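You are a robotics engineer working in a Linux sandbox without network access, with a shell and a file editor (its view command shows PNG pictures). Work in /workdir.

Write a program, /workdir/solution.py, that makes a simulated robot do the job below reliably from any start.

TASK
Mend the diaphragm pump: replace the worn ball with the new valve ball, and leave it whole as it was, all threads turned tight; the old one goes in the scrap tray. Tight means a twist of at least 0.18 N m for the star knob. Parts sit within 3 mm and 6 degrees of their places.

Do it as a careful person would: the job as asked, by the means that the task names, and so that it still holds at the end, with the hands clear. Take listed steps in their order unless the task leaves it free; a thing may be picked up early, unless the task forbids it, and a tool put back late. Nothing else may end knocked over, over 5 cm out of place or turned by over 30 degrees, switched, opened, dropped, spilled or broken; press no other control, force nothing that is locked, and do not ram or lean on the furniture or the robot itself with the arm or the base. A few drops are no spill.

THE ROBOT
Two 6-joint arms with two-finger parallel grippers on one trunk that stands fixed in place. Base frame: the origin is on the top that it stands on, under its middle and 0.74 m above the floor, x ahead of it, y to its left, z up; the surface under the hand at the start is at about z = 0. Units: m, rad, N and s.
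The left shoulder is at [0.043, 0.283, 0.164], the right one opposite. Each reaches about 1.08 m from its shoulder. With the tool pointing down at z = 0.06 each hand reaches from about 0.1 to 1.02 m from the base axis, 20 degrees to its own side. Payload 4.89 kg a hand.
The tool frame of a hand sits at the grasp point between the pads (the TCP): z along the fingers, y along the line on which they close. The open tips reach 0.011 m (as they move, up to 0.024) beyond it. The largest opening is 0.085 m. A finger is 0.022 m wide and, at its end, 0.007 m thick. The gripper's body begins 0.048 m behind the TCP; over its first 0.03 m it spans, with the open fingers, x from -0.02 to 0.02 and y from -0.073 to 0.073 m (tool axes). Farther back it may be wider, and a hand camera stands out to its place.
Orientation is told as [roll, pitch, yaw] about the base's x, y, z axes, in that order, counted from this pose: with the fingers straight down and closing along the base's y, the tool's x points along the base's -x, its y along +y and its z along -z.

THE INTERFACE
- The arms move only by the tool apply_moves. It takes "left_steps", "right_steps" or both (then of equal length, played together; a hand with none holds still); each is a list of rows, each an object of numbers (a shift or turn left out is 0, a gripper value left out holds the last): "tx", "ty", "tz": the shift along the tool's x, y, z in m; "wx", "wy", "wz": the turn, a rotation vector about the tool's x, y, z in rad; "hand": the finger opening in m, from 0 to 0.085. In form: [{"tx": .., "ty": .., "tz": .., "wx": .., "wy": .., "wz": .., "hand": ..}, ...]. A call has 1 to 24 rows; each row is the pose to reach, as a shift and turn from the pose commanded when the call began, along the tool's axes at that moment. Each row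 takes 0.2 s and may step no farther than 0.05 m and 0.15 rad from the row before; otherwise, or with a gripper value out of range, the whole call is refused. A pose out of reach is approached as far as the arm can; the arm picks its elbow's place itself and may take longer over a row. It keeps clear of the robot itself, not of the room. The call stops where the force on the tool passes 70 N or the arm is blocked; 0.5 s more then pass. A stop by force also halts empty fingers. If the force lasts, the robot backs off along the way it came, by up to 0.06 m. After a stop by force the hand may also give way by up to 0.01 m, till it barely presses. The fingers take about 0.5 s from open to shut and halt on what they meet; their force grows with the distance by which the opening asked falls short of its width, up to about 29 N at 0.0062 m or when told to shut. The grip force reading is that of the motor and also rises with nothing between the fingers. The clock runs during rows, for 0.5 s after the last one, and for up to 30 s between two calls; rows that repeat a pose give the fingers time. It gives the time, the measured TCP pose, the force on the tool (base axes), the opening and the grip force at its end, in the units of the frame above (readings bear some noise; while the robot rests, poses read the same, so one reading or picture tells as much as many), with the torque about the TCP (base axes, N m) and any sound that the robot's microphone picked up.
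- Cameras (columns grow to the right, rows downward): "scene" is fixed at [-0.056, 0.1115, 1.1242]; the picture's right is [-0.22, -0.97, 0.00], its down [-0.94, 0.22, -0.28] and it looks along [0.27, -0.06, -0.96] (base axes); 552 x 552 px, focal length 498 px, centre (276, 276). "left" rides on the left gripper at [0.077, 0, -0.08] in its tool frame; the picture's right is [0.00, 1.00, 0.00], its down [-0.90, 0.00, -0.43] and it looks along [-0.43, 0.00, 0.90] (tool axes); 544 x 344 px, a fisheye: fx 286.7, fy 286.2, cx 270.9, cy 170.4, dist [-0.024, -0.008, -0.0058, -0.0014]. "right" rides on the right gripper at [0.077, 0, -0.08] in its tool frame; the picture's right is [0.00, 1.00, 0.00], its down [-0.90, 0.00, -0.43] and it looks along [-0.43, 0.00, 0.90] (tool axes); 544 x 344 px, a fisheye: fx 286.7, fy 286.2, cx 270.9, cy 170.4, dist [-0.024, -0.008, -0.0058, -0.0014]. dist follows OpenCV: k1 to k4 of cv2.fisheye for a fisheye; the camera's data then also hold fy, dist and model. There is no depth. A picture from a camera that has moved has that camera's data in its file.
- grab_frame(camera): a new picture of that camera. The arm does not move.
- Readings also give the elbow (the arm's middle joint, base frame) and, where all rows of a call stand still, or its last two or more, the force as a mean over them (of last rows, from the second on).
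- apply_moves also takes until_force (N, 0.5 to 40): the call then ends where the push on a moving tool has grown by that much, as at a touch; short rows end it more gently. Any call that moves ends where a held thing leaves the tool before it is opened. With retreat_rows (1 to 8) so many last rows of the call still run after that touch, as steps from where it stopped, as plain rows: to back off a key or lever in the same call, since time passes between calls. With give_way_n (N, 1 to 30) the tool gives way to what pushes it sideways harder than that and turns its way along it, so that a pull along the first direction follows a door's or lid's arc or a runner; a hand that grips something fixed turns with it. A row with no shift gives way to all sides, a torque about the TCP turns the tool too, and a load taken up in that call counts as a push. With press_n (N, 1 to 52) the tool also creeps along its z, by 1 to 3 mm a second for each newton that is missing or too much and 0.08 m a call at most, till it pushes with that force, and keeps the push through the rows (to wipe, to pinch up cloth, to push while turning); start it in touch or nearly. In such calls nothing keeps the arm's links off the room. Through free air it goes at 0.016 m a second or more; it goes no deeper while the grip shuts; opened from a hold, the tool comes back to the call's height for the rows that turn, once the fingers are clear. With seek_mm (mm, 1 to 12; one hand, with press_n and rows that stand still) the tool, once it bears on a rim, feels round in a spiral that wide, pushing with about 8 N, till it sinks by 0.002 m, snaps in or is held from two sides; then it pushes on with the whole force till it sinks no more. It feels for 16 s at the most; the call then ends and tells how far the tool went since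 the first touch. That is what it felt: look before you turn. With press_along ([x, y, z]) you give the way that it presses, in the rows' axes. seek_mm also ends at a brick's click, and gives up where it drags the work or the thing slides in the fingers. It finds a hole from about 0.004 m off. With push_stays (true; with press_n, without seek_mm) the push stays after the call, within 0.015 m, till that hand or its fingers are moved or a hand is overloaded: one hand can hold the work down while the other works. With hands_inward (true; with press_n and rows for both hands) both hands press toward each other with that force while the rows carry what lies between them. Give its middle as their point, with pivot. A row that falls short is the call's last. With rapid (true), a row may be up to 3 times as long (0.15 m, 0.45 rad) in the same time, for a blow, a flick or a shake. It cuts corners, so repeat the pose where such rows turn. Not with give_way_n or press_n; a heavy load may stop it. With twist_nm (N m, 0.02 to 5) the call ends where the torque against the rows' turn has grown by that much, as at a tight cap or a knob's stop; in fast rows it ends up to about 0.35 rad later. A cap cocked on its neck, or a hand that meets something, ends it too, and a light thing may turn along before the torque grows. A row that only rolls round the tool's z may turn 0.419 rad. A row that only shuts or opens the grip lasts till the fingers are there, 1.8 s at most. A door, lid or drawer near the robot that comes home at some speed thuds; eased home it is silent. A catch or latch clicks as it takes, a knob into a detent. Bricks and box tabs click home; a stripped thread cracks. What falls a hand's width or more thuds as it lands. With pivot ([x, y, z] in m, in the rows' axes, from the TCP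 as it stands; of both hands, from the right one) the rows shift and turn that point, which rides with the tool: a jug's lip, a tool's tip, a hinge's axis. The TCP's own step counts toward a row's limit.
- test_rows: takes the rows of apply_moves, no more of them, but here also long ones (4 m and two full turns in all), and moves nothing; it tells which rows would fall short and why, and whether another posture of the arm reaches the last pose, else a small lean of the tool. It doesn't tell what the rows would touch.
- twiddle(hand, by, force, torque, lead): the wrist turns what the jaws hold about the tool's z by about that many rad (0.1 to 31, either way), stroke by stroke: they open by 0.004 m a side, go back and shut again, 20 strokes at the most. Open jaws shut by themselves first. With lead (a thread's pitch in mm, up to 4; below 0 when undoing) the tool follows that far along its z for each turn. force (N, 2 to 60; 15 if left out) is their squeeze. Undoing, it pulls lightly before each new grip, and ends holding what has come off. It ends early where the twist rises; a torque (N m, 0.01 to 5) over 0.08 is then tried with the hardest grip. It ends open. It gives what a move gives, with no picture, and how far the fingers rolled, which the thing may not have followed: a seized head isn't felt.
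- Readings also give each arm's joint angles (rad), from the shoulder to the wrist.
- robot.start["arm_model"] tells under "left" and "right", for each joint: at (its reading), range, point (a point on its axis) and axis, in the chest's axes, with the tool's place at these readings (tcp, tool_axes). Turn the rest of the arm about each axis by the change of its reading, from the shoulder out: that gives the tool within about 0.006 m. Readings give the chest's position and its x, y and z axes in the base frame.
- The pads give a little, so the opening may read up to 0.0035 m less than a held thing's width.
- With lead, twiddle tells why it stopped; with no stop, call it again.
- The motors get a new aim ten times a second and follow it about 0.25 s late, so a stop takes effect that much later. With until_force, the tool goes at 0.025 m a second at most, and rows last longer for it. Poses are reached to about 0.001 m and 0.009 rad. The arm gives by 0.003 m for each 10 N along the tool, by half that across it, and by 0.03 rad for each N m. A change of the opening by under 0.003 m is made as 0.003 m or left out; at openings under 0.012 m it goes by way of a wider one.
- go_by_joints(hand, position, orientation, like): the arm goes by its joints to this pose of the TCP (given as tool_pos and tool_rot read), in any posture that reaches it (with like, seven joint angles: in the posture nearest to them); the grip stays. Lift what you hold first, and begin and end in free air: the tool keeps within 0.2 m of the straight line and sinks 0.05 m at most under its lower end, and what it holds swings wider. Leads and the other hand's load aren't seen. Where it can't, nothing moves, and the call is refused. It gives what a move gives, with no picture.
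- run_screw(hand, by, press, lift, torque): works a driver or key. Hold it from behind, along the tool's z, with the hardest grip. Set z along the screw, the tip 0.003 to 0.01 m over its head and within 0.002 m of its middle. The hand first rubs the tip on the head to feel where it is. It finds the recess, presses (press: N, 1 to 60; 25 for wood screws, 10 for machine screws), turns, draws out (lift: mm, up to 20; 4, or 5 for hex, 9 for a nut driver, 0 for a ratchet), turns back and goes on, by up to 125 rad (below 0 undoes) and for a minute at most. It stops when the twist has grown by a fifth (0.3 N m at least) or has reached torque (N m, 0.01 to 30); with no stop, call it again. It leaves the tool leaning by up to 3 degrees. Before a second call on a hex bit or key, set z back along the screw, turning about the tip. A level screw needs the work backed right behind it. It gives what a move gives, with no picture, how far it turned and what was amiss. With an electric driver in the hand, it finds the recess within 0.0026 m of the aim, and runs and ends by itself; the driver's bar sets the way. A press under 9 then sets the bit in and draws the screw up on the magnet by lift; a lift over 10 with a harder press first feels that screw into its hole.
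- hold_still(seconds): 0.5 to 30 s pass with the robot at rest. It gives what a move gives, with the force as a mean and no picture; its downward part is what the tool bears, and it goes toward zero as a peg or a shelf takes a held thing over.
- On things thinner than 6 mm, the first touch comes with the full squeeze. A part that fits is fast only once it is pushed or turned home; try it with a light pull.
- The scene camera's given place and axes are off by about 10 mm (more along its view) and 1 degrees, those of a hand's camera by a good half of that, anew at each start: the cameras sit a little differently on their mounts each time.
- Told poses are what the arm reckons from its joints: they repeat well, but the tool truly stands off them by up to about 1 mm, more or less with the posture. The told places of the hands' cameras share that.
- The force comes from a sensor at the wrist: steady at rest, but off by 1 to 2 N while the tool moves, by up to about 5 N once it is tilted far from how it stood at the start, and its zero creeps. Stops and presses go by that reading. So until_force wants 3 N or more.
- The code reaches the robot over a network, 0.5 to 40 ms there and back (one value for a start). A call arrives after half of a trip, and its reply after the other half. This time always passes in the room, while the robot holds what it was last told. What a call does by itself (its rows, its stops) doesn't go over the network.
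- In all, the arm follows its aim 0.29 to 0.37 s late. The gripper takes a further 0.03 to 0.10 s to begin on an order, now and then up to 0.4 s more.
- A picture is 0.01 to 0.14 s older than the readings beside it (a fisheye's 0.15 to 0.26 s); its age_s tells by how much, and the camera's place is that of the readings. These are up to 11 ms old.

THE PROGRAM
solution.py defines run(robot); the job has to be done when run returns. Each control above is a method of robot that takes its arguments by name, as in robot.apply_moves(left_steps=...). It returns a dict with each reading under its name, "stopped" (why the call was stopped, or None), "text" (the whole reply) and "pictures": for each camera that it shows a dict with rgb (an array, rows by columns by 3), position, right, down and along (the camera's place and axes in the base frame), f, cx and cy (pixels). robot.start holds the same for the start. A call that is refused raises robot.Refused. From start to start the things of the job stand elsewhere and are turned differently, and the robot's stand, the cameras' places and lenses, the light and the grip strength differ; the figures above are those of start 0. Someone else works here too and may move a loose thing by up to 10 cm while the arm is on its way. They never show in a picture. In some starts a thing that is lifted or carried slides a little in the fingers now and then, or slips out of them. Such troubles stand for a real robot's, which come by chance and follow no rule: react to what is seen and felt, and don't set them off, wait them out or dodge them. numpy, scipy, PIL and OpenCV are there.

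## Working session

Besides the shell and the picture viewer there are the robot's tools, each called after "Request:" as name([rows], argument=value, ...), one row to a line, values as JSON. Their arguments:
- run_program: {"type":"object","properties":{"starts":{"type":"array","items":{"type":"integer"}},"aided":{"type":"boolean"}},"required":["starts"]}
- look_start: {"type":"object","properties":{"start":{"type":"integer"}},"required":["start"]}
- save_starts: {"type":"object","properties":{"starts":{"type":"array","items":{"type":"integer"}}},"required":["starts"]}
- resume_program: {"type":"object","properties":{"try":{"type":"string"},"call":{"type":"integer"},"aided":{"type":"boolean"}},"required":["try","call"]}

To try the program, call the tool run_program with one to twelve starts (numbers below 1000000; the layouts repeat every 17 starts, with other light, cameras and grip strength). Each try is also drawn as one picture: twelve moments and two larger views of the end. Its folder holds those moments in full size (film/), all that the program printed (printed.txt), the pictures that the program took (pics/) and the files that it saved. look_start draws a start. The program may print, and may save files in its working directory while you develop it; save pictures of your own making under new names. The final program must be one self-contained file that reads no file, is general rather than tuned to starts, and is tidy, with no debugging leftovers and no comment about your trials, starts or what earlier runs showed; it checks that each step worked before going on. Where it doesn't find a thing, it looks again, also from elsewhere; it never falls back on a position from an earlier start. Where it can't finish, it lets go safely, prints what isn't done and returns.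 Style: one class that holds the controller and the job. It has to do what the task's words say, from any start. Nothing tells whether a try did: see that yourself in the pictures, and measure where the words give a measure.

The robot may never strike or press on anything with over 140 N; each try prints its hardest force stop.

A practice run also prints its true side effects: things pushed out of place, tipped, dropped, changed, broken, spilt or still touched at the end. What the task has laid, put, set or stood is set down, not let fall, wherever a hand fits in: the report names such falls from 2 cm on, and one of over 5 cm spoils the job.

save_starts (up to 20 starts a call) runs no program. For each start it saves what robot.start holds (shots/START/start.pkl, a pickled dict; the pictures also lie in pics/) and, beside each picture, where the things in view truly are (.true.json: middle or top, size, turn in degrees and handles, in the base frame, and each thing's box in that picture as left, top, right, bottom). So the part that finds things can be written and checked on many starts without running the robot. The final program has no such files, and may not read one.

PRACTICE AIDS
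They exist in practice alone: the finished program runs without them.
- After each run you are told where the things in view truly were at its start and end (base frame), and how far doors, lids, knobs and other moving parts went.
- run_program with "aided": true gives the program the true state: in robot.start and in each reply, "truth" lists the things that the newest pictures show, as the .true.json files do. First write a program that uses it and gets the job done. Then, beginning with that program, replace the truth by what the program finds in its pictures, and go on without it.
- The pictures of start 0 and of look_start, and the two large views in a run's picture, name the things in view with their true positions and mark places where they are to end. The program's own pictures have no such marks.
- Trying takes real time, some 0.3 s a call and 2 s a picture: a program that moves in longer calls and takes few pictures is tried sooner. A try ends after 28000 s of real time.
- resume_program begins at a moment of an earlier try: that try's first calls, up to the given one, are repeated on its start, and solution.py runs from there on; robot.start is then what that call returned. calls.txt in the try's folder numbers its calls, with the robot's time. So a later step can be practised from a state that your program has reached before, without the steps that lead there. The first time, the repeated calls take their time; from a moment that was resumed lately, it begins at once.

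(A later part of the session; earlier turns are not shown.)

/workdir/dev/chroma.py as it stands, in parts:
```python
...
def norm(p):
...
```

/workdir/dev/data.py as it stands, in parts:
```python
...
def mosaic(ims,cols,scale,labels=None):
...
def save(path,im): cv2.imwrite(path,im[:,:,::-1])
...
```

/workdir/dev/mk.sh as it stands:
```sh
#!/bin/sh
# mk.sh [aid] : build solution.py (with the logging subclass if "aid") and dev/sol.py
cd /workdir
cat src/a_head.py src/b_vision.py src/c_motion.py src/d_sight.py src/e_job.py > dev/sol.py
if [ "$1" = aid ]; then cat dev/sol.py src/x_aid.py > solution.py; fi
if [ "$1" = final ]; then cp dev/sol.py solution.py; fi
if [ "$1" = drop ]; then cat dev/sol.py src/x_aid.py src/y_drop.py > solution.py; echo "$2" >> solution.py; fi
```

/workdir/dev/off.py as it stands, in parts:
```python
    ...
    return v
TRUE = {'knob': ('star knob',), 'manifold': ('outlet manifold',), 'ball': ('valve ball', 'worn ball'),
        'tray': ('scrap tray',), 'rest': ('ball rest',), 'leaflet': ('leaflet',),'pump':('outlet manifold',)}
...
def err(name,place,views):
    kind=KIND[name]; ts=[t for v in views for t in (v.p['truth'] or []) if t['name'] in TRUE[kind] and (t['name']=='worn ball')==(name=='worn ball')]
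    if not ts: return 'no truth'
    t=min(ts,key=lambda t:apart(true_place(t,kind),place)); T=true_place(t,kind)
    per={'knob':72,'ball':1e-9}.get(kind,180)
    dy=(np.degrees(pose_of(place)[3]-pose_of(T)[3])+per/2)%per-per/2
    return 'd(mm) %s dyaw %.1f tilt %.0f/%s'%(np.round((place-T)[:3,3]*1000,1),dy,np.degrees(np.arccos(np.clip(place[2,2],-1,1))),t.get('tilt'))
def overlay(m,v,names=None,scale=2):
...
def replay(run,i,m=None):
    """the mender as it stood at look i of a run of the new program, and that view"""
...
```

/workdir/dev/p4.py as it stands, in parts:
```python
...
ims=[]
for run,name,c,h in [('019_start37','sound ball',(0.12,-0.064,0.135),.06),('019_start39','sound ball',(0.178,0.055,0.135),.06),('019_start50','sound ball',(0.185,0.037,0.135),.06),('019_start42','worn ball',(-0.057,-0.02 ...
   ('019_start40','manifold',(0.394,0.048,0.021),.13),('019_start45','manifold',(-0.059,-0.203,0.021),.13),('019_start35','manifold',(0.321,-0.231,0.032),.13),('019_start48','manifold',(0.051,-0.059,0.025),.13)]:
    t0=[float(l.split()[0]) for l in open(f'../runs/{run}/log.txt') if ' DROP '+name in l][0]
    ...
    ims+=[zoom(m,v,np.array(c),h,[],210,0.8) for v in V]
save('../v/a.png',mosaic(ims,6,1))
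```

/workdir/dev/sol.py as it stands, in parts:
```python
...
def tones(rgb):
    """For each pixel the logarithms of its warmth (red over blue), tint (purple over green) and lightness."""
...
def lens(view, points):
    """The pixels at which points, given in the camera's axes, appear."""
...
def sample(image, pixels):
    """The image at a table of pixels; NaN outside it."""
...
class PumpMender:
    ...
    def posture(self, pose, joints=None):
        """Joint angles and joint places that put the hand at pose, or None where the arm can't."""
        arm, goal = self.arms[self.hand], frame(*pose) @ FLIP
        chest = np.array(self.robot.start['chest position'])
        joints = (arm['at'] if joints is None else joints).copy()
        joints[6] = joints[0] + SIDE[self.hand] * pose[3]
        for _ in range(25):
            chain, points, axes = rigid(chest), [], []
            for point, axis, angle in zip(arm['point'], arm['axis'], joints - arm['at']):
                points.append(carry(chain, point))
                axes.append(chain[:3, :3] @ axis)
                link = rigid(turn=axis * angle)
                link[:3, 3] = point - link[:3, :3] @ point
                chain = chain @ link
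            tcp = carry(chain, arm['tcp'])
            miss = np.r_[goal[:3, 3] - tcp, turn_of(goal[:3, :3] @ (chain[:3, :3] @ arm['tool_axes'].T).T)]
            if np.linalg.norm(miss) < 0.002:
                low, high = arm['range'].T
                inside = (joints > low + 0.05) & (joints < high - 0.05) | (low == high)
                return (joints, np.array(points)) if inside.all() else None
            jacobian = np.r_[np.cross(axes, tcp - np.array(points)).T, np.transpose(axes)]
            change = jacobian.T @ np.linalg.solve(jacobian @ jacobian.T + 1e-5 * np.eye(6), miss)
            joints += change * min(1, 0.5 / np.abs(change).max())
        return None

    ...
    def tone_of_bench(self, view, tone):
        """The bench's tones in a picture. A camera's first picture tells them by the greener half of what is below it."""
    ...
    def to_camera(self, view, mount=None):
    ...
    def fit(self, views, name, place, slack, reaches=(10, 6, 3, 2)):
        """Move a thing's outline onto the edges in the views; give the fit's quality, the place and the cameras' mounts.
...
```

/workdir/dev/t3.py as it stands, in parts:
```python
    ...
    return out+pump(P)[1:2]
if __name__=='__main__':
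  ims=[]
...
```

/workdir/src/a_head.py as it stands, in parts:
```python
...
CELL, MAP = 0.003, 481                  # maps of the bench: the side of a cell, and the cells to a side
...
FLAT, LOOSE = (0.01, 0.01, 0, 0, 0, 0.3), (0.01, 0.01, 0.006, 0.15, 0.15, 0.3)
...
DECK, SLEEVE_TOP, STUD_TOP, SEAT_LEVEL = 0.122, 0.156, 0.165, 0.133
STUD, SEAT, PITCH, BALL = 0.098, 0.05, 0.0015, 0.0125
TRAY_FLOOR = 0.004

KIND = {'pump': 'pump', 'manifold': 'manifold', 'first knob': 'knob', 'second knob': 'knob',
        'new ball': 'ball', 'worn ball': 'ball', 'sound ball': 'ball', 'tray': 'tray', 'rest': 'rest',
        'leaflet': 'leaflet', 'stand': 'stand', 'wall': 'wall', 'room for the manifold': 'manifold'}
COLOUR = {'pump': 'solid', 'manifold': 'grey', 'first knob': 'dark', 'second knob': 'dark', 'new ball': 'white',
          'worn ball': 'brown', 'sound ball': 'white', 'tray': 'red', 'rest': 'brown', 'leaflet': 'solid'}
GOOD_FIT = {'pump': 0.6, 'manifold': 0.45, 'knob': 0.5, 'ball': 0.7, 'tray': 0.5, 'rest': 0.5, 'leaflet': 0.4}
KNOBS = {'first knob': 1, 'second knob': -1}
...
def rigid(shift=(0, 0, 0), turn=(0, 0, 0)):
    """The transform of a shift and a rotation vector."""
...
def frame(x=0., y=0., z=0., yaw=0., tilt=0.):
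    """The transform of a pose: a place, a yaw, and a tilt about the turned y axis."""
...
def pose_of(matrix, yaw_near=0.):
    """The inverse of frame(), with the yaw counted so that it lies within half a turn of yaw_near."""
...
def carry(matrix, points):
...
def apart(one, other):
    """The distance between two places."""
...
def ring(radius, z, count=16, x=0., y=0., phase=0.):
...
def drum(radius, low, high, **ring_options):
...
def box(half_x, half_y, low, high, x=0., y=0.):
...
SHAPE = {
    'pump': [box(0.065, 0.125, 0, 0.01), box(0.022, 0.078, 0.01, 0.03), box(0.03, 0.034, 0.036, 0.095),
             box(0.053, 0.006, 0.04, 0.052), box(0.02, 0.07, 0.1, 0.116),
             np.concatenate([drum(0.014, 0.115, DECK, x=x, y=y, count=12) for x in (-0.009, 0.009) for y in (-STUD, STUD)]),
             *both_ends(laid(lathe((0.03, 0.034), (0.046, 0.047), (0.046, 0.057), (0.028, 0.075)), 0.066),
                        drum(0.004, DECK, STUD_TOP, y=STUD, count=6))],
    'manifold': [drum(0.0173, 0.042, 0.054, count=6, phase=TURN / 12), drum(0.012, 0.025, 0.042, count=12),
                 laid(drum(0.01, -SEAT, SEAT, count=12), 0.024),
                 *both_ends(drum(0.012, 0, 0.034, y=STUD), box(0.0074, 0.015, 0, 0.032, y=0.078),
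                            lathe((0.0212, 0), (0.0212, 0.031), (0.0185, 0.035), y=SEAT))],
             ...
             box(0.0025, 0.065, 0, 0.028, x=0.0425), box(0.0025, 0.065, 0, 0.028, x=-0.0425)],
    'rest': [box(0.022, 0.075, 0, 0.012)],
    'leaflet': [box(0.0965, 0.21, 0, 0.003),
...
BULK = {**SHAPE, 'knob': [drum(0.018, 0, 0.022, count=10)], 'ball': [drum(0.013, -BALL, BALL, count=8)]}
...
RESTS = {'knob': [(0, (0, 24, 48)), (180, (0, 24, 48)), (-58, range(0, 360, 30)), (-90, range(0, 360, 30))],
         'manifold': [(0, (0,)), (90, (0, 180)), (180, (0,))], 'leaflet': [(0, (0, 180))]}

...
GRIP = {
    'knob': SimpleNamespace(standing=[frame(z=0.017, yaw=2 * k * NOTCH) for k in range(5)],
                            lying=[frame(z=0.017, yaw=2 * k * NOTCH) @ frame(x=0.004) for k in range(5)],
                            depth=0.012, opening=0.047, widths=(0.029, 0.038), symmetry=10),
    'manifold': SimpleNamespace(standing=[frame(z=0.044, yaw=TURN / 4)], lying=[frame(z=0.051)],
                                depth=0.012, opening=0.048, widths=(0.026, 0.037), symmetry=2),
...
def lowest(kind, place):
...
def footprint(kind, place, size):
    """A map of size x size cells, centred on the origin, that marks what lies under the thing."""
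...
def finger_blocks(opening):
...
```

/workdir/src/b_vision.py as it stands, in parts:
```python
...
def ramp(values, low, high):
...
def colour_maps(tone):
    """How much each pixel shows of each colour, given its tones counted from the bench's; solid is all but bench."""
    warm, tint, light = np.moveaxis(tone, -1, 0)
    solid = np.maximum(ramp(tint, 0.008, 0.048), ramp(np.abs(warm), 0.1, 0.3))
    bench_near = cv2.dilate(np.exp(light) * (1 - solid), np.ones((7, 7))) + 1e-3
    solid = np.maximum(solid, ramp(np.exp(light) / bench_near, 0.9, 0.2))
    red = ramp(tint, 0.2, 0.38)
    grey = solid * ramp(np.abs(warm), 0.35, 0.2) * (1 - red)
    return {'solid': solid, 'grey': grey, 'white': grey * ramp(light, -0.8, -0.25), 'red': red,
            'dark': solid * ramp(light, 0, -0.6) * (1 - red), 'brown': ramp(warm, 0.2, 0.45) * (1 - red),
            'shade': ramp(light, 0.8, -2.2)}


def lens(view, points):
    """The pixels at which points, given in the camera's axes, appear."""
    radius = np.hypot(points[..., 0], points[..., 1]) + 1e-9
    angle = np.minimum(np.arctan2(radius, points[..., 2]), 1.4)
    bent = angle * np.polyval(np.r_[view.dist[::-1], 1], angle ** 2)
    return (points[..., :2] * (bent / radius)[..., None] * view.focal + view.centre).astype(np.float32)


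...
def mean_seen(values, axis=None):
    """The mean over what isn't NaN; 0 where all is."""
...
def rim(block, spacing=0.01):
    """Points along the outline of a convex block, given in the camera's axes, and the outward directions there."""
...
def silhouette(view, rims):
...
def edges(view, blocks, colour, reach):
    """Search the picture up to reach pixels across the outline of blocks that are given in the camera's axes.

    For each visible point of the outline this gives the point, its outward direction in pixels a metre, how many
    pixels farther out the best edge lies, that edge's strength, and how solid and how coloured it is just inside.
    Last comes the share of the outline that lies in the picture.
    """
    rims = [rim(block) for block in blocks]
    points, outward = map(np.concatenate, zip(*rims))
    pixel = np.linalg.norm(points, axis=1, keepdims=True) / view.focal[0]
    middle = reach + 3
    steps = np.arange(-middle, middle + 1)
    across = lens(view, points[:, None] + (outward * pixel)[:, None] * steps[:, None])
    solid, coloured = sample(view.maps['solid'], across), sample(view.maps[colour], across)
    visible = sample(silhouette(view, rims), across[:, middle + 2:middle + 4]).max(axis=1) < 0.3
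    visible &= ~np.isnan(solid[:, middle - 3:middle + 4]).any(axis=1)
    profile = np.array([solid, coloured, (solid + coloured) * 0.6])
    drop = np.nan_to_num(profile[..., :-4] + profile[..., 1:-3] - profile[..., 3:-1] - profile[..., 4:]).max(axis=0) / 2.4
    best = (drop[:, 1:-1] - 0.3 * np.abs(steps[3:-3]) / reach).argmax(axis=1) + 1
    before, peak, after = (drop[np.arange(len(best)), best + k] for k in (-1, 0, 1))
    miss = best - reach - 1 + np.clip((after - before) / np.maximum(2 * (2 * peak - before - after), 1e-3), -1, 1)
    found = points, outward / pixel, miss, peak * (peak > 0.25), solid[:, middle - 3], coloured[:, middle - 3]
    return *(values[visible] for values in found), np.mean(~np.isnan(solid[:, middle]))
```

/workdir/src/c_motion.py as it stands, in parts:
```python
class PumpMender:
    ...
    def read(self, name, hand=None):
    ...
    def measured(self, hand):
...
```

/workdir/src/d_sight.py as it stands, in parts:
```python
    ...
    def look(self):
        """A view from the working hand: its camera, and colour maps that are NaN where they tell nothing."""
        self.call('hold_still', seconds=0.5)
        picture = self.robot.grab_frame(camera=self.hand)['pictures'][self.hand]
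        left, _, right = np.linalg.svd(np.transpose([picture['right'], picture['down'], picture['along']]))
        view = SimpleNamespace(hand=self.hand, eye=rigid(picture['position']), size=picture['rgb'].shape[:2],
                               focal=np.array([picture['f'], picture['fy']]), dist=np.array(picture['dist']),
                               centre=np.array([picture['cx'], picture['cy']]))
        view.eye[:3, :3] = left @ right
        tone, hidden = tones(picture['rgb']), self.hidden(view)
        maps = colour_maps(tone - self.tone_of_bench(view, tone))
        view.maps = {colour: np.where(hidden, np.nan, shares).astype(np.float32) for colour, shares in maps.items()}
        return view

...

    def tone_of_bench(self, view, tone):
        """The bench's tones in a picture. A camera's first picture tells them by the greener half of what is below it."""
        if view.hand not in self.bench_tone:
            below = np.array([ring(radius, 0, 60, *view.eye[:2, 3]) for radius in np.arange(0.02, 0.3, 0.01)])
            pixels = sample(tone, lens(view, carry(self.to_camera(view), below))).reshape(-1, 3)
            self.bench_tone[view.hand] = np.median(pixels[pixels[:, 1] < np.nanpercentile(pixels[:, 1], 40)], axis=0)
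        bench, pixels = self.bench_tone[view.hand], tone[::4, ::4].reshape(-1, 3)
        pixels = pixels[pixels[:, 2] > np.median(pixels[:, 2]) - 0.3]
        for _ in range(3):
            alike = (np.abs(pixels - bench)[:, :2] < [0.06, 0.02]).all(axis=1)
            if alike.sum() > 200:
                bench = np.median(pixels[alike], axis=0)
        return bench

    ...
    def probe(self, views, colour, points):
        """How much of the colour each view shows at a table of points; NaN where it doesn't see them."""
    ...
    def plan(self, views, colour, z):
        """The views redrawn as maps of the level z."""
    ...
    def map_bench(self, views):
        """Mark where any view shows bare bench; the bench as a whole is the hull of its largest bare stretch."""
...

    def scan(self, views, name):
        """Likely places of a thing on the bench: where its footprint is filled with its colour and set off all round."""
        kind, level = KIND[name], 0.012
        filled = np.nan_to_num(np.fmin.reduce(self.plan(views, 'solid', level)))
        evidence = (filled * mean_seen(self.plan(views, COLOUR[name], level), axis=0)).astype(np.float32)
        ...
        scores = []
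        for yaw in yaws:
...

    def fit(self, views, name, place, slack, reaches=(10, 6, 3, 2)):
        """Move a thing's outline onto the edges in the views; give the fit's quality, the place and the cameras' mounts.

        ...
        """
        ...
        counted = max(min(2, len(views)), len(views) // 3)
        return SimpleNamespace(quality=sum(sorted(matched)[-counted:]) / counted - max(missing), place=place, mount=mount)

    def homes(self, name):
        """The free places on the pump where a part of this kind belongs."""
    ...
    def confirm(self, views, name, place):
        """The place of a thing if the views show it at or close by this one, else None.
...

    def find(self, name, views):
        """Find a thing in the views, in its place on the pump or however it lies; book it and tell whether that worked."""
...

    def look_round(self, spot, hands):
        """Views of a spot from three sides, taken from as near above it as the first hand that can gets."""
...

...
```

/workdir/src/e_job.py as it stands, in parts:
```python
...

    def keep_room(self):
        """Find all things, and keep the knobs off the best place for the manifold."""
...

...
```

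View /workdir/v/a.png

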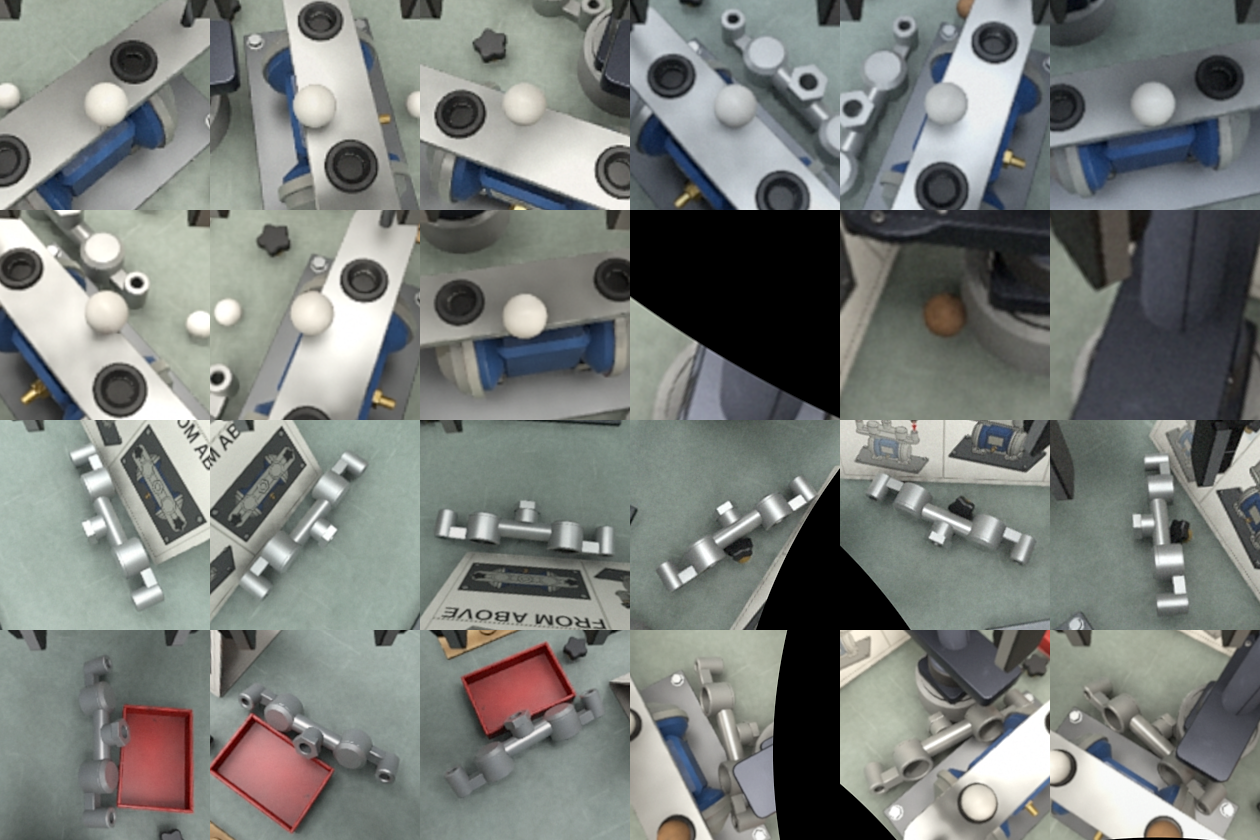

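```bash
cd /workdir/dev; cat > p6.py <<'E'
from off import *
ims=[]
for run,idx,c,yaw in [('019_start40',[18,19,20],(0.394,0.048),-2),('019_start44',[18,19,20],(0.336,0.097),-13)]:
    m,_=replay(run,0); V=[replay(run,i,m)[1] for i in idx]
    fs=[m.fit(V,'manifold',frame(*c,0.0212,np.radians(yaw+a),np.pi/2)@frame(z=-0.027),FLAT) for a in (0,180)]; f=max(fs,key=lambda f:f.quality)
    g=m.fit(V,'manifold',f.place,LOOSE); print(f.quality,g.quality,pose_of(f.place),pose_of(g.place))
    # ortho view in the manifold's own y-z plane
    for v in V[::2]:
        Y,Z=np.meshgrid(np.linspace(-0.125,0.125,1001),np.linspace(0.064,-0.008,289)); pts=carry(f.place,np.dstack([0*Y,Y,Z]))
        im=cv2.remap(v.rgb,lens(v,carry(m.to_camera(v),pts)),None,cv2.INTER_CUBIC)
        eye=carry(np.linalg.inv(m.to_camera(v)@f.place),np.zeros(3))
        for b in SHAPE['manifold']:
            q=eye+(b-eye)*(eye[0]/(eye[0]-b[:,:1])); u=np.c_[(q[:,1]+0.125)*4000,(0.064-q[:,2])*4000]
            cv2.polylines(im,[(cv2.convexHull(u.astype(np.float32))*8).astype(np.int32)],True,(255,255,0),1,cv2.LINE_AA,3)
        ims.append(im)
save('../v/a.png',mosaic(ims,1,1))
E
python3 p6.py
```

```text
0.4572732750574748 0.508497030871689 [0.4238 0.0479 0.0212 3.0857 1.5708] [0.4235 0.0479 0.024  3.0915 1.6731]
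0.33056615509399 0.3568970875877058 [0.3646 0.0887 0.0212 2.8809 1.5708] [0.3654 0.0897 0.0206 2.8818 1.6004]
```

View /workdir/v/a.png

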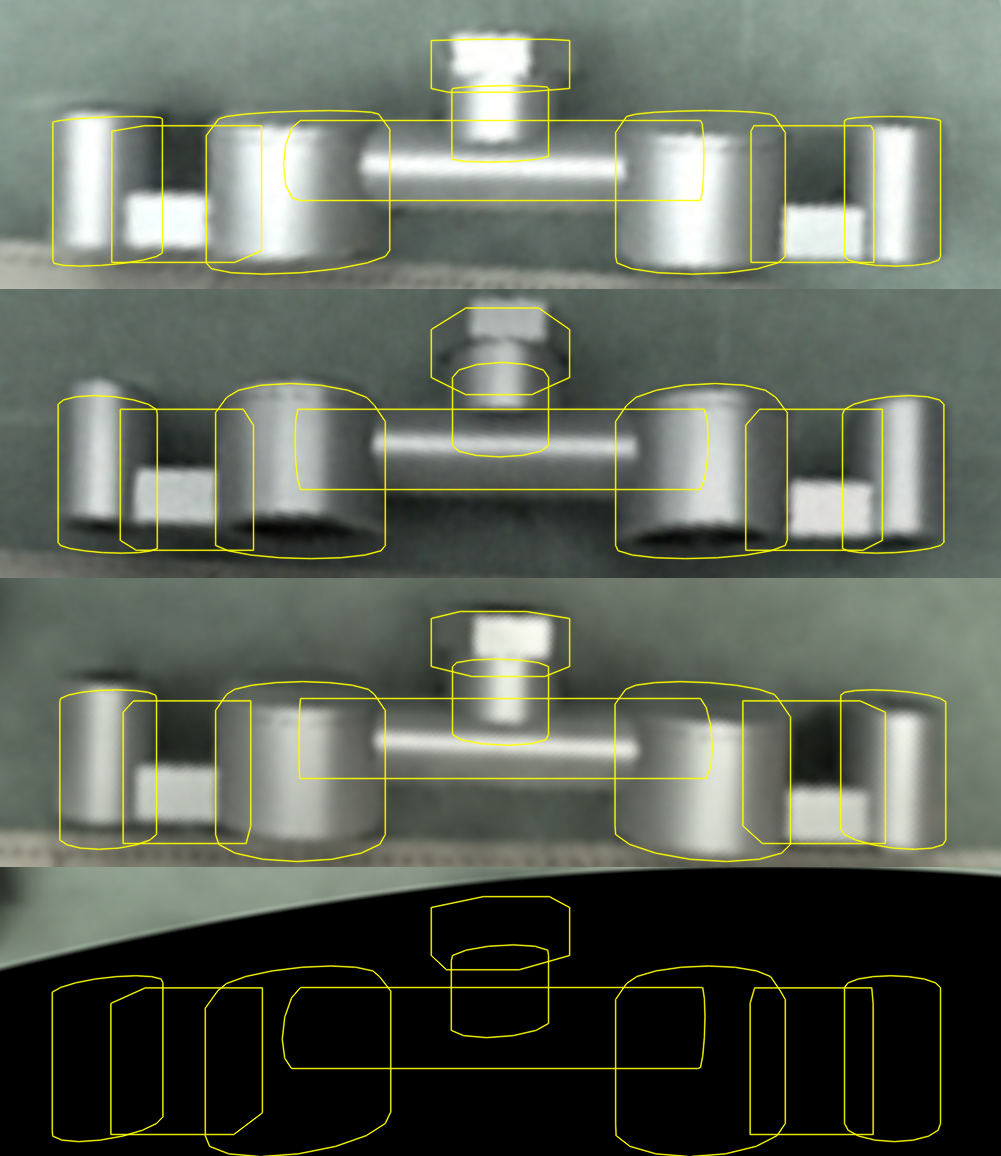

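```bash
cd /workdir/dev; cat > p7.py <<'E'
from off import *
def tone_at(m,v,pts):
    t=tones(v.rgb); t=t-m.tone_of_bench(v,t); u=lens(v,carry(m.to_camera(v),pts))[None]
    a=sample(t.astype(np.float32),u)[0]; return np.nanmedian(a,axis=0).round(2), np.nanpercentile(a[:,1],[15,85]).round(2)
for run in ['018_start18','018_start19','018_start20','018_start24','018_start25','018_start28','018_start29','018_start31','018_start32']:
    m,_=replay(run,0); n=0
    for i,p in enumerate(m.S):
        if p['cam']=='scene' or i<13: continue
        ts=[t for t in p['truth'] if t['name']=='star knob' and t.get('tilt')==180 and np.linalg.norm(np.array(t['centre'][:2])-p['position'][:2])<0.13 and t['centre'][2]<0.015]
        if ts:
            m,v=replay(run,i,m); c=np.array(ts[0]['centre']); P=frame(c[0],c[1],0.022,0,np.pi)
            f=max((m.fit([v],'first knob',P@frame(yaw=a),FLAT) for a in (0,0.4,0.8)),key=lambda f:f.quality)
            if f.quality<0.7: continue
            print(run,i,'brass',*tone_at(m,v,carry(f.place,ring(0.0063,0))),'star',tone_at(m,v,carry(f.place,ring(0.0135,0.0124,5)))[0],'wood',*tone_at(m,v,carry(m.where['rest'],np.c_[np.full(9,0.017),np.linspace(-.06,.06,9),np.full(9,0.012)])) if 'rest' in m.where else '')
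            n+=1
            if n>1: break
for run in ['019_start34','019_start36','019_start39','019_start50']:
    m,_=replay(run,0)
    for i,p in enumerate(m.S):
        if p['cam']=='scene' or i<13: continue
        ts=[t for t in p['truth'] if t['name']=='worn ball' and np.linalg.norm(np.array(t['centre'][:2])-p['position'][:2])<0.13 and t['centre'][2]<0.015]
        if ts: m,v=replay(run,i,m); print(run,'worn',*tone_at(m,v,ring(0.006,0.015,16,*ts[0]['centre'][:2]))); break
E
python3 p7.py 2>&1 | grep -v Warn
```

```text
  a=sample(t.astype(np.float32),u)[0]; return np.nanmedian(a,axis=0).round(2), np.nanpercentile(a[:,1],[15,85]).round(2)
  return _nanquantile_unchecked(
018_start18 31 brass [ 0.76 -0.1  -0.53] [-0.12 -0.04] star [ 0.01  0.08 -0.88] wood [nan nan nan] [nan nan]
018_start19 20 brass [ 0.57 -0.07 -0.03] [-0.08 -0.07] star [ 0.01  0.08 -0.8 ] wood [nan nan nan] [nan nan]
018_start19 21 brass [ 0.69 -0.08 -0.4 ] [-0.09 -0.08] star [ 0.01  0.06 -1.01] wood [nan nan nan] [nan nan]
018_start24 28 brass [ 0.62 -0.07 -0.26] [-0.09 -0.07] star [ 0.03  0.06 -0.67] wood [ 0.77 -0.02 -0.39] [-0.03 -0.01]
018_start24 29 brass [0.2  0.02 0.31] [0.01 0.03] star [ 0.07  0.07 -0.51] wood [-0.01  0.07 -1.96] [0.02 0.1 ]
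018_start25 18 brass [ 0.62 -0.07 -0.27] [-0.09 -0.05] star [ 0.12  0.04 -0.84] wood [0.49 0.01 0.04] [0.   0.01]
018_start25 25 brass [0.16 0.06 0.45] [0.05 0.06] star [ 0.13  0.07 -0.33] wood [0.19 0.01 0.17] [0.01 0.02]
018_start28 20 brass [ 0.35 -0.05  0.17] [-0.07 -0.03] star [ 0.06  0.07 -0.56] wood [ 0.1   0.06 -1.35] [0.05 0.07]
018_start28 21 brass [0.18 0.03 0.29] [0.02 0.04] star [ 0.07  0.08 -0.51] wood [ 0.39 -0.    0.02] [-0.01 -0.  ]
018_start29 14 brass [0.24 0.04 0.27] [0.02 0.05] star [ 0.04  0.07 -0.37] wood [ 0.77 -0.02 -0.28] [-0.03 -0.01]
018_start29 15 brass [ 0.49 -0.07  0.16] [-0.08 -0.05] star [ 0.02  0.08 -0.5 ] wood [0.05 0.07 0.08] [0.06 0.07]
018_start31 31 brass [0.16 0.07 0.4 ] [0.06 0.08] star [ 0.07  0.07 -0.33] wood [ 0.23  0.01 -0.08] [0.   0.02]
018_start31 37 brass [ 0.7  -0.07 -0.41] [-0.08 -0.06] star [ 0.02  0.06 -0.88] wood [ 0.06  0.01 -0.21] [0.   0.02]
018_start32 14 brass [ 0.32 -0.04  0.19] [-0.07 -0.01] star [ 0.03  0.07 -0.76] wood [0.36 0.   0.06] [0.   0.01]
018_start32 16 brass [ 0.38 -0.04  0.11] [-0.06  0.  ] star [ 0.02  0.07 -0.73] wood [ 0.57 -0.01  0.09] [-0.01 -0.01]
019_start34 worn [ 0.61  0.06 -0.48] [0.05 0.07]
019_start36 worn [ 0.69  0.04 -0.4 ] [0.04 0.05]
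019_start39 worn [ 0.66  0.06 -0.31] [0.06 0.06]
019_start50 worn [nan nan nan] [nan nan]
```

```bash
cd /workdir; python3 - <<'E'
def sub(f,a,b,n=1):
    s=open(f).read(); assert s.count(a)>=1,(f,a); open(f,'w').write(s.replace(a,b) if n==0 else s.replace(a,b,n))
def between(f,a,b,new):
    s=open(f).read(); i=s.index(a); j=s.index(b,i); open(f,'w').write(s[:i]+new+s[j:])
A,B,C,D,J='src/a_head.py','src/b_vision.py','src/c_motion.py','src/d_sight.py','src/e_job.py'
sub(A,"drum(0.012, 0.025, 0.042, count=12),","drum(0.0108, 0.025, 0.042, count=12),")
sub(A,"count=12), 0.024),","count=12), 0.0225),")
sub(A,"box(0.0074, 0.015, 0, 0.032, y=0.078)","box(0.008, 0.015, 0.001, 0.014, y=0.078)")
sub(A,"TRAY_FLOOR = 0.004\n","PLATE, TRAY_FLOOR, REST_TOP = 0.01, 0.004, 0.012\n")
sub(A,"[box(0.065, 0.125, 0, 0.01), box(0.022, 0.078, 0.01, 0.03)","[box(0.065, 0.125, 0, PLATE), box(0.022, 0.078, PLATE, 0.03)")
sub(A,"[box(0.022, 0.075, 0, 0.012)]","[box(0.022, 0.075, 0, REST_TOP)]")
sub(A,"'manifold': [(0, (0,)), (90, (0, 180)), (180, (0,))]","'manifold': [(0, (0,)), (50, (0, 180)), (90, (0, 180)), (130, (0, 180)), (180, (0,))]")
sub(B,"""            'shade': ramp(light, 0.8, -2.2)}""","""            'brass': ramp(warm + 0.4 * light, 0.1, 0.3) * (1 - red), 'shade': ramp(light, 0.8, -2.2)}""")
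between(B,"    solid, coloured = sample(","    best = (drop","""    solid, coloured, shade = profiles = np.array([sample(view.maps[key], across) for key in ('solid', colour, 'shade')])
    visible = sample(silhouette(view, rims), across[:, middle + 2:middle + 4]).max(axis=1) < 0.3
    visible &= ~np.isnan(solid[:, middle - 3:middle + 4]).any(axis=1)
    of_solid, of_colour, of_shade = np.nan_to_num(
        profiles[..., :-4] + profiles[..., 1:-3] - profiles[..., 3:-1] - profiles[..., 4:]) / 2.4
    before_other_things = 0.5 * np.tanh(15 * np.abs(of_shade)) * np.nan_to_num(solid[:, 4:])
    drop = np.max([of_solid, of_colour, (of_solid + of_colour) * 0.6, before_other_things], axis=0)
""")
between(D,"    def scan(self","    def fit(self",'''    def scan(self, views, name, colour, ground, level=0.):
        """Likely places of a thing on a map of its ground: where its footprint has the colour and is set off all round."""
        kind = KIND[name]
        filled = np.fmin.reduce(self.plan(views, 'solid', level + 0.012))
        evidence = filled * mean_seen(self.plan(views, colour, level + 0.012), axis=0)
        seen = (ground > 0) & ~np.isnan(filled)
        if not seen.any():
            return []
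        evidence = np.where(seen, evidence, np.median(evidence[seen])).astype(np.float32)
        size = 2 * int(np.abs(np.concatenate(SHAPE[kind])[:, :2]).max() * 1.3 / CELL) + 13
        yaws = [0.] if kind in ('ball', 'knob') else np.radians(np.arange(-90, 90, 5))
        scores = []
        for yaw in yaws:
            inside = footprint(kind, frame(yaw=yaw), size)
            around = cv2.dilate(inside, None, iterations=5) - cv2.dilate(inside, None, iterations=2)
            scores.append(cv2.filter2D(evidence, -1, inside / inside.sum() - around / around.sum()))
        best, turn = np.max(scores, axis=0) * seen, np.argmax(scores, axis=0)
        taken = [place for other, place in self.where.items() if other != name and KIND[other] == kind]
        spots = []
        while best.max() > (0.05 if level else 0.12) and len(spots) < (2 if level else 5):
            row, column = np.unravel_index(best.argmax(), best.shape)
            cv2.circle(best, (int(column), int(row)), max(8, size // 8), 0, -1)
            spot = frame((row - MAP // 2) * CELL, (column - MAP // 2) * CELL, level, yaws[turn[row, column]])
            if all(apart(spot, place) > 0.025 for place in taken):
                spots.append(spot)
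        return spots

    def guesses(self, views, name):
        """Where a thing may lie, each with the views to try it on: on the bench first, then on top of other things."""
        kind, colour = KIND[name], COLOUR[name]
        if kind not in GRIP:
            yield from ((views, spot) for spot in self.scan(views, name, colour, self.bench))
            return
        tall = [carry(place, block) for other, place in self.where.items() if other in ('stand', 'pump', 'manifold')
                if other != name for block in SHAPE[other] if block[:, 2].max() > PLATE]
        low = [masked(view, self.covered(view, tall)) for view in views]
        scans = [('solid' if kind == 'knob' else colour, cv2.dilate(self.bare, None, iterations=4) & self.bench, 0)]
        for other, level in ('pump', PLATE), ('tray', TRAY_FLOOR), ('rest', REST_TOP):
            if other in self.where:
                scans += [(tone, footprint(other, self.where[other], MAP), level)
                          for tone in (('brown', 'shade') if kind == 'knob' else (colour,))]
        yield from ((low, spot) for scan in scans for spot in self.scan(low, name, *scan))
        on_deck = {'ball': itertools.product((-0.011, 0.011), np.linspace(-0.1, 0.1, 17)),
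                   'manifold': [(-0.018, 0), (0.018, 0)]}.get(kind, [])
        yield from ((views, self.where['pump'] @ frame(x, y, DECK)) for x, y in on_deck)

''')
sub(D,'''        return SimpleNamespace(quality=sum(sorted(matched)[-counted:]) / counted - max(missing), place=place, mount=mount)
''','''        quality = sum(sorted(matched)[-counted:]) / counted - max(missing)
        if name in KNOBS:
            quality -= 0.6 * self.wrong_way_up(views, place)
        return SimpleNamespace(quality=quality, place=place, mount=mount)

    def wrong_way_up(self, views, place):
        """How far the views belie that a knob at this place shows brass at the end of its neck, and none on its top."""
        misses = [np.zeros(0)]
        for view in views:
            camera = carry(np.linalg.inv(place), view.eye[:3, 3])
            if abs(camera[2]) > 0.3 * np.linalg.norm(camera):
                face = carry(place, ring(0.0063, 0.022 * (camera[2] > 0)))
                misses.append(np.abs(self.probe([view], 'brass', face[None]).ravel() - (camera[2] < 0)))
        return mean_seen(np.concatenate(misses))
''')
between(D,"    def find(self","    def look_round(",'''    def locate(self, name, views):
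        """The best fit of a thing to the views, in its place on the pump or however it lies."""
        kind = KIND[name]
        for home in self.homes(name):
            place = self.confirm(views, name, home)
            if place is not None:
                return SimpleNamespace(quality=1, place=place, mount=self.mount)
        rests = [frame(yaw=np.radians(yaw), tilt=np.radians(tilt)) for tilt, yaws in RESTS.get(kind, [(0, (0,))]) for yaw in yaws]
        middle = np.concatenate(SHAPE[kind]).mean(axis=0) * [0, 0, 1]
        rests = [rigid([*-carry(rest, middle)[:2], -lowest(kind, rest)]) @ rest for rest in rests]
        others = [place for other, place in self.where.items() if other != name and KIND[other] == kind]
        best = SimpleNamespace(quality=0, place=None)
        for telling, spot in self.guesses(views, name):
            fits = sorted((self.fit(telling, name, spot @ rest, FLAT) for rest in rests), key=lambda fit: -fit.quality)
            for flat in fits[:2 * (kind in GRIP)]:      # it may lean on something
                loose = self.fit(telling, name, flat.place, LOOSE)
                loose.quality -= 0.12
                fits += [loose] if lowest(kind, loose.place) > spot[2, 3] - 0.003 else []
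            fits = [fit for fit in fits if all(apart(fit.place, other) > 0.02 for other in others)]
            best = max([best] + fits, key=lambda fit: fit.quality)
            if kind in GRIP and best.quality > 0.9:
                break
        return best

    def find(self, name, views):
        """Book a thing's place if the views show it clearly; tell whether they do."""
        fit = self.locate(name, views)
        if fit.quality >= GOOD_FIT[KIND[name]]:
            self.where[name], self.mount = fit.place, fit.mount
        return fit.quality >= GOOD_FIT[KIND[name]]

''')
between(D,"        tone, hidden = tones(","    def tone_of_bench",'''        tone = tones(picture['rgb'])
        view.maps = colour_maps(tone - self.tone_of_bench(view, tone))
        return masked(view, self.hidden(view))

    def covered(self, view, blocks):
        """The pixels that these blocks cover."""
        return silhouette(view, [rim(carry(self.to_camera(view), block)) for block in blocks]) > 0

    def hidden(self, view):
        """The pixels that tell nothing: the lens's border, the fingers with their load, and the leaflet's drawings."""
        blocks = finger_blocks(float(self.read('gripper_width')))
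        if self.held:
            blocks += [carry(self.in_hand, block) for block in BULK[KIND[self.held]]]
        marks = self.covered(view, [carry(self.measured(self.hand), block) for block in blocks])
        marks = cv2.dilate(marks.astype(np.uint8), np.ones((11, 11))) > 0
        if 'leaflet' in self.where:
            in_front = self.covered(view, [carry(self.where['pump'], box(0.025, 0.12, DECK, 0.18))])
            marks |= self.covered(view, [carry(self.where['leaflet'], block) for block in SHAPE['leaflet']]) & ~in_front
        from_centre = np.linalg.norm(np.moveaxis(np.indices(view.size), 0, -1) - view.centre[::-1], axis=-1)
        return marks | (from_centre > view.focal[0])

''')
sub(B,"def lens(view",'''def masked(view, pixels):
    """The view with NaN in its colour maps at these pixels."""
    maps = {colour: np.where(pixels, np.nan, shares).astype(np.float32) for colour, shares in view.maps.items()}
    return SimpleNamespace(**{**vars(view), 'maps': maps})


def lens(view''')
E
sh dev/mk.sh; cd dev; cat > q1.py <<'E'
"""replays every look_round of a search through locate()"""
from off import *
import os
def prepare(run):
    m,_=replay(run,0); V=[]
    n=next(i for i,p in enumerate(m.S) if i>5 and not p['tag'].startswith(('keep_room/survey','survey/survey','survey/look_round','keep_room')) ) if 0 else 12
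    for i in range(n): m,v=replay(run,i,m); V.append(v)
    m.mount=dict(m.S[n]['mount']) if m.S[n]['where'] else m.mount; m.map_bench(V); return m,V
def groups(m):
    g=[]
    for i,p in enumerate(m.S):
        ok=i>=12 and 'look_round' in p['tag'] and 'find_balls/look_round' not in p['tag']
        if g and (not ok or len(g)==3 or p['cam']!=m.S[g[-1]]['cam']): yield g; g=[]
        if ok: g.append(i)
    if g: yield g
def centre(kind,place):
    pts=carry(place,np.concatenate(SHAPE[kind])); return (pts.min(0)+pts.max(0))/2
def case(m,run,g):
    V=[replay(run,i,m)[1] for i in g]; name=V[0].p['tag'].split(' ',1)[1]; kind=KIND[name]; m.where.pop(name,None)
    ts={tuple(t['centre']):t for v in V for t in v.p['truth'] if 'centre' in t and t['name'] in TRUE[kind] and (t['name']=='worn ball')==(name=='worn ball')}
    ts=[t for t in ts.values() if all(np.linalg.norm(centre(kind,p)-t['centre'])>0.02 for n,p in m.where.items() if KIND[n]==kind and 'room' not in n) and t['centre'][2]>-0.1]
    return V,name,kind,ts
if __name__=='__main__':
  for run in sys.argv[2:]:
    m,_=prepare(run); out=open(f'../v/q1_{run}.txt','w'); last=None; rep=0
    for g in groups(m):
        if len(g)<2: continue
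        V,name,kind,ts=case(m,run,g)
        if sys.argv[1] not in ('all',kind): continue
        mid=np.mean([v.eye[:2,3] for v in V],axis=0)
        key=tuple(np.round(mid/0.03)); 
        if key==last: continue
        last=key
        t0=time.time(); f=m.locate(name,V); dt=time.time()-t0
        t=min(ts,key=lambda t:np.linalg.norm(t['centre'][:2]-mid),default=None)
        if f.place is not None and ts: t=min(ts,key=lambda u:np.linalg.norm(u['centre']-centre(kind,f.place))>0.015 and 1+(u is not t))
        e=np.linalg.norm(t['centre']-centre(kind,f.place))*1000 if t and f.place is not None else 999
        tilt=np.degrees(np.arccos(np.clip(f.place[2,2],-1,1))) if f.place is not None else -1
        print(run,g[0],kind,'HIT' if e<15 else 'miss' if t else 'none','q %.2f'%f.quality,'err %.0f'%e,'tilt %.0f/%s'%(tilt,t and t.get('tilt')),'dist %.2f'%(np.linalg.norm(t['centre'][:2]-mid) if t else 9),
              'true',t and np.round(t['centre'],3).tolist(),'got',None if f.place is None else np.round(f.place[:3,3],3).tolist(),'%.1fs'%dt,file=out,flush=True)
E
cat > q1.sh <<'E'
#!/bin/sh
# q1.sh kind runs...
k=$1; shift; cd /workdir/dev; rm -f ../v/q1_*.txt
echo "$@" | tr ' ' '\n' | OMP_NUM_THREADS=1 OPENBLAS_NUM_THREADS=1 xargs -P2 -n1 python3 q1.py $k 2>&1 | tail -20; cat ../v/q1_*.txt > ../v/q1.all
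E
time sh q1.sh all $(ls ../runs | grep -e '^019'); cut -c10- ../v/q1.all | sed 's/, / /g' | sort -k3,3 -k4,4 -k6,6 | awk '!($4=="HIT" && $6>0.85)'; grep -c HIT ../v/q1.all
```

```text
42 27 ball HIT q 0.50 err 1 tilt 0/42 dist 0.11 true [-0.057 -0.024 0.013] got [-0.057 -0.024 0.013] 2.2s
37 36 ball HIT q 0.59 err 1 tilt 0/41 dist 0.00 true [0.12 -0.064 0.135] got [0.119 -0.064 0.135] 2.2s
39 39 ball HIT q 0.70 err 1 tilt 0/35 dist 0.00 true [0.178 0.055 0.135] got [0.177 0.054 0.135] 2.0s
50 36 ball HIT q 0.78 err 1 tilt 0/30 dist 0.00 true [0.185 0.037 0.135] got [0.186 0.037 0.135] 2.1s
34 36 ball HIT q 0.83 err 3 tilt 0/0 dist 0.00 true [0.235 -0.131 0.013] got [0.236 -0.129 0.013] 1.7s
39 12 ball HIT q 0.84 err 2 tilt 0/0 dist 0.19 true [0.04 0.095 0.013] got [0.038 0.094 0.013] 2.5s
50 26 ball HIT q 0.84 err 1 tilt 0/30 dist 0.16 true [0.198 -0.378 0.013] got [0.198 -0.378 0.013] 1.6s
37 31 ball miss q 1.00 err 154 tilt 0/24 dist 0.00 true [0.225 -0.031 0.013] got [0.134 0.0 0.133] 0.0s
45 37 ball miss q 1.00 err 323 tilt 0/25 dist 0.08 true [0.036 0.185 0.017] got [0.134 -0.1 0.133] 0.0s
42 119 ball none q 0.00 err 999 tilt -1/None dist 9.00 true None got None 1.2s
42 94 ball none q 0.18 err 999 tilt 0/None dist 9.00 true None got [0.344 0.391 0.013] 1.8s
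42 85 ball none q 0.22 err 999 tilt 0/None dist 9.00 true None got [0.096 0.08 0.013] 1.5s
42 88 ball none q 0.22 err 999 tilt 0/None dist 9.00 true None got [0.083 0.189 0.017] 2.1s
42 64 ball none q 0.29 err 999 tilt 0/None dist 9.00 true None got [-0.386 0.139 0.013] 1.8s
42 55 ball none q 0.30 err 999 tilt 0/None dist 9.00 true None got [0.191 0.062 0.013] 1.9s
42 52 ball none q 0.31 err 999 tilt 0/None dist 9.00 true None got [0.14 0.0 0.135] 2.1s
42 91 ball none q 0.31 err 999 tilt 0/None dist 9.00 true None got [0.114 -0.145 0.135] 1.8s
42 116 ball none q 0.32 err 999 tilt 0/None dist 9.00 true None got [0.115 -0.146 0.135] 2.0s
42 73 ball none q 0.38 err 999 tilt 0/None dist 9.00 true None got [0.13 0.001 0.132] 1.7s
42 100 ball none q 0.39 err 999 tilt 0/None dist 9.00 true None got [0.188 0.062 0.013] 1.7s
42 106 ball none q 0.39 err 999 tilt 0/None dist 9.00 true None got [0.114 -0.146 0.135] 2.1s
42 79 ball none q 0.41 err 999 tilt 0/None dist 9.00 true None got [0.17 0.067 0.023] 1.9s
42 43 ball none q 0.43 err 999 tilt 0/None dist 9.00 true None got [0.082 -0.163 0.013] 1.8s
42 97 ball none q 0.43 err 999 tilt 0/None dist 9.00 true None got [-0.295 -0.568 0.013] 1.8s
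42 82 ball none q 0.45 err 999 tilt 0/None dist 9.00 true None got [0.13 -0.13 0.135] 1.4s
42 37 ball none q 0.46 err 999 tilt 0/None dist 9.00 true None got [0.188 0.067 0.013] 1.9s
42 61 ball none q 0.47 err 999 tilt 0/None dist 9.00 true None got [0.186 -0.164 0.013] 1.6s
42 109 ball none q 0.49 err 999 tilt 0/None dist 9.00 true None got [-0.299 0.444 0.013] 2.2s
42 31 ball none q 0.51 err 999 tilt 0/None dist 9.00 true None got [0.189 -0.158 0.013] 2.1s
42 34 ball none q 0.51 err 999 tilt 0/None dist 9.00 true None got [0.189 0.063 0.013] 2.0s
42 46 ball none q 0.52 err 999 tilt 0/None dist 9.00 true None got [0.081 -0.159 0.013] 1.6s
42 40 ball none q 0.53 err 999 tilt 0/None dist 9.00 true None got [0.191 -0.164 0.01] 1.9s
42 76 ball none q 0.54 err 999 tilt 0/None dist 9.00 true None got [0.18 -0.163 0.013] 2.0s
42 103 ball none q 0.56 err 999 tilt 0/None dist 9.00 true None got [-0.07 -0.159 0.013] 1.7s
42 113 ball none q 0.60 err 999 tilt 0/None dist 9.00 true None got [0.169 0.069 0.023] 1.9s
42 67 ball none q 0.65 err 999 tilt 0/None dist 9.00 true None got [0.19 -0.166 0.013] 1.7s
42 49 ball none q 1.00 err 999 tilt 0/None dist 9.00 true None got [0.134 0.0 0.133] 0.0s
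44 18 manifold HIT q 0.45 err 12 tilt 90/90 dist 0.02 true [0.336 0.097 0.021] got [0.364 0.089 0.021] 7.7s
45 18 manifold HIT q 0.56 err 12 tilt 90/90 dist 0.08 true [-0.059 -0.203 0.021] got [-0.083 -0.187 0.021] 6.1s
48 18 manifold HIT q 0.58 err 11 tilt 104/113 dist 0.05 true [0.051 -0.059 0.025] got [0.077 -0.064 0.032] 6.5s
39 24 manifold HIT q 0.59 err 2 tilt 0/0 dist 0.00 true [0.259 0.055 0.027] got [0.257 0.054 0.0] 8.0s
40 18 manifold HIT q 0.62 err 4 tilt 90/90 dist 0.00 true [0.394 0.048 0.021] got [0.423 0.048 0.021] 7.1s
34 18 manifold HIT q 0.65 err 1 tilt 0/0 dist 0.00 true [0.266 0.065 0.027] got [0.266 0.065 0.0] 7.1s
37 18 manifold HIT q 0.65 err 0 tilt 0/0 dist 0.00 true [-0.066 -0.148 0.027] got [-0.066 -0.148 0.0] 6.9s
36 18 manifold HIT q 0.70 err 2 tilt 0/0 dist 0.00 true [0.416 0.062 0.027] got [0.415 0.06 0.0] 7.4s
35 18 manifold HIT q 0.73 err 5 tilt 50/58 dist 0.00 true [0.321 -0.231 0.032] got [0.342 -0.228 0.016] 8.9s
50 18 manifold miss q 0.26 err 126 tilt 90/0 dist 0.00 true [0.251 0.175 0.027] got [0.229 0.059 0.031] 5.9s
38
real	1m31.600s
user	2m35.487s
sys	0m11.283s
```

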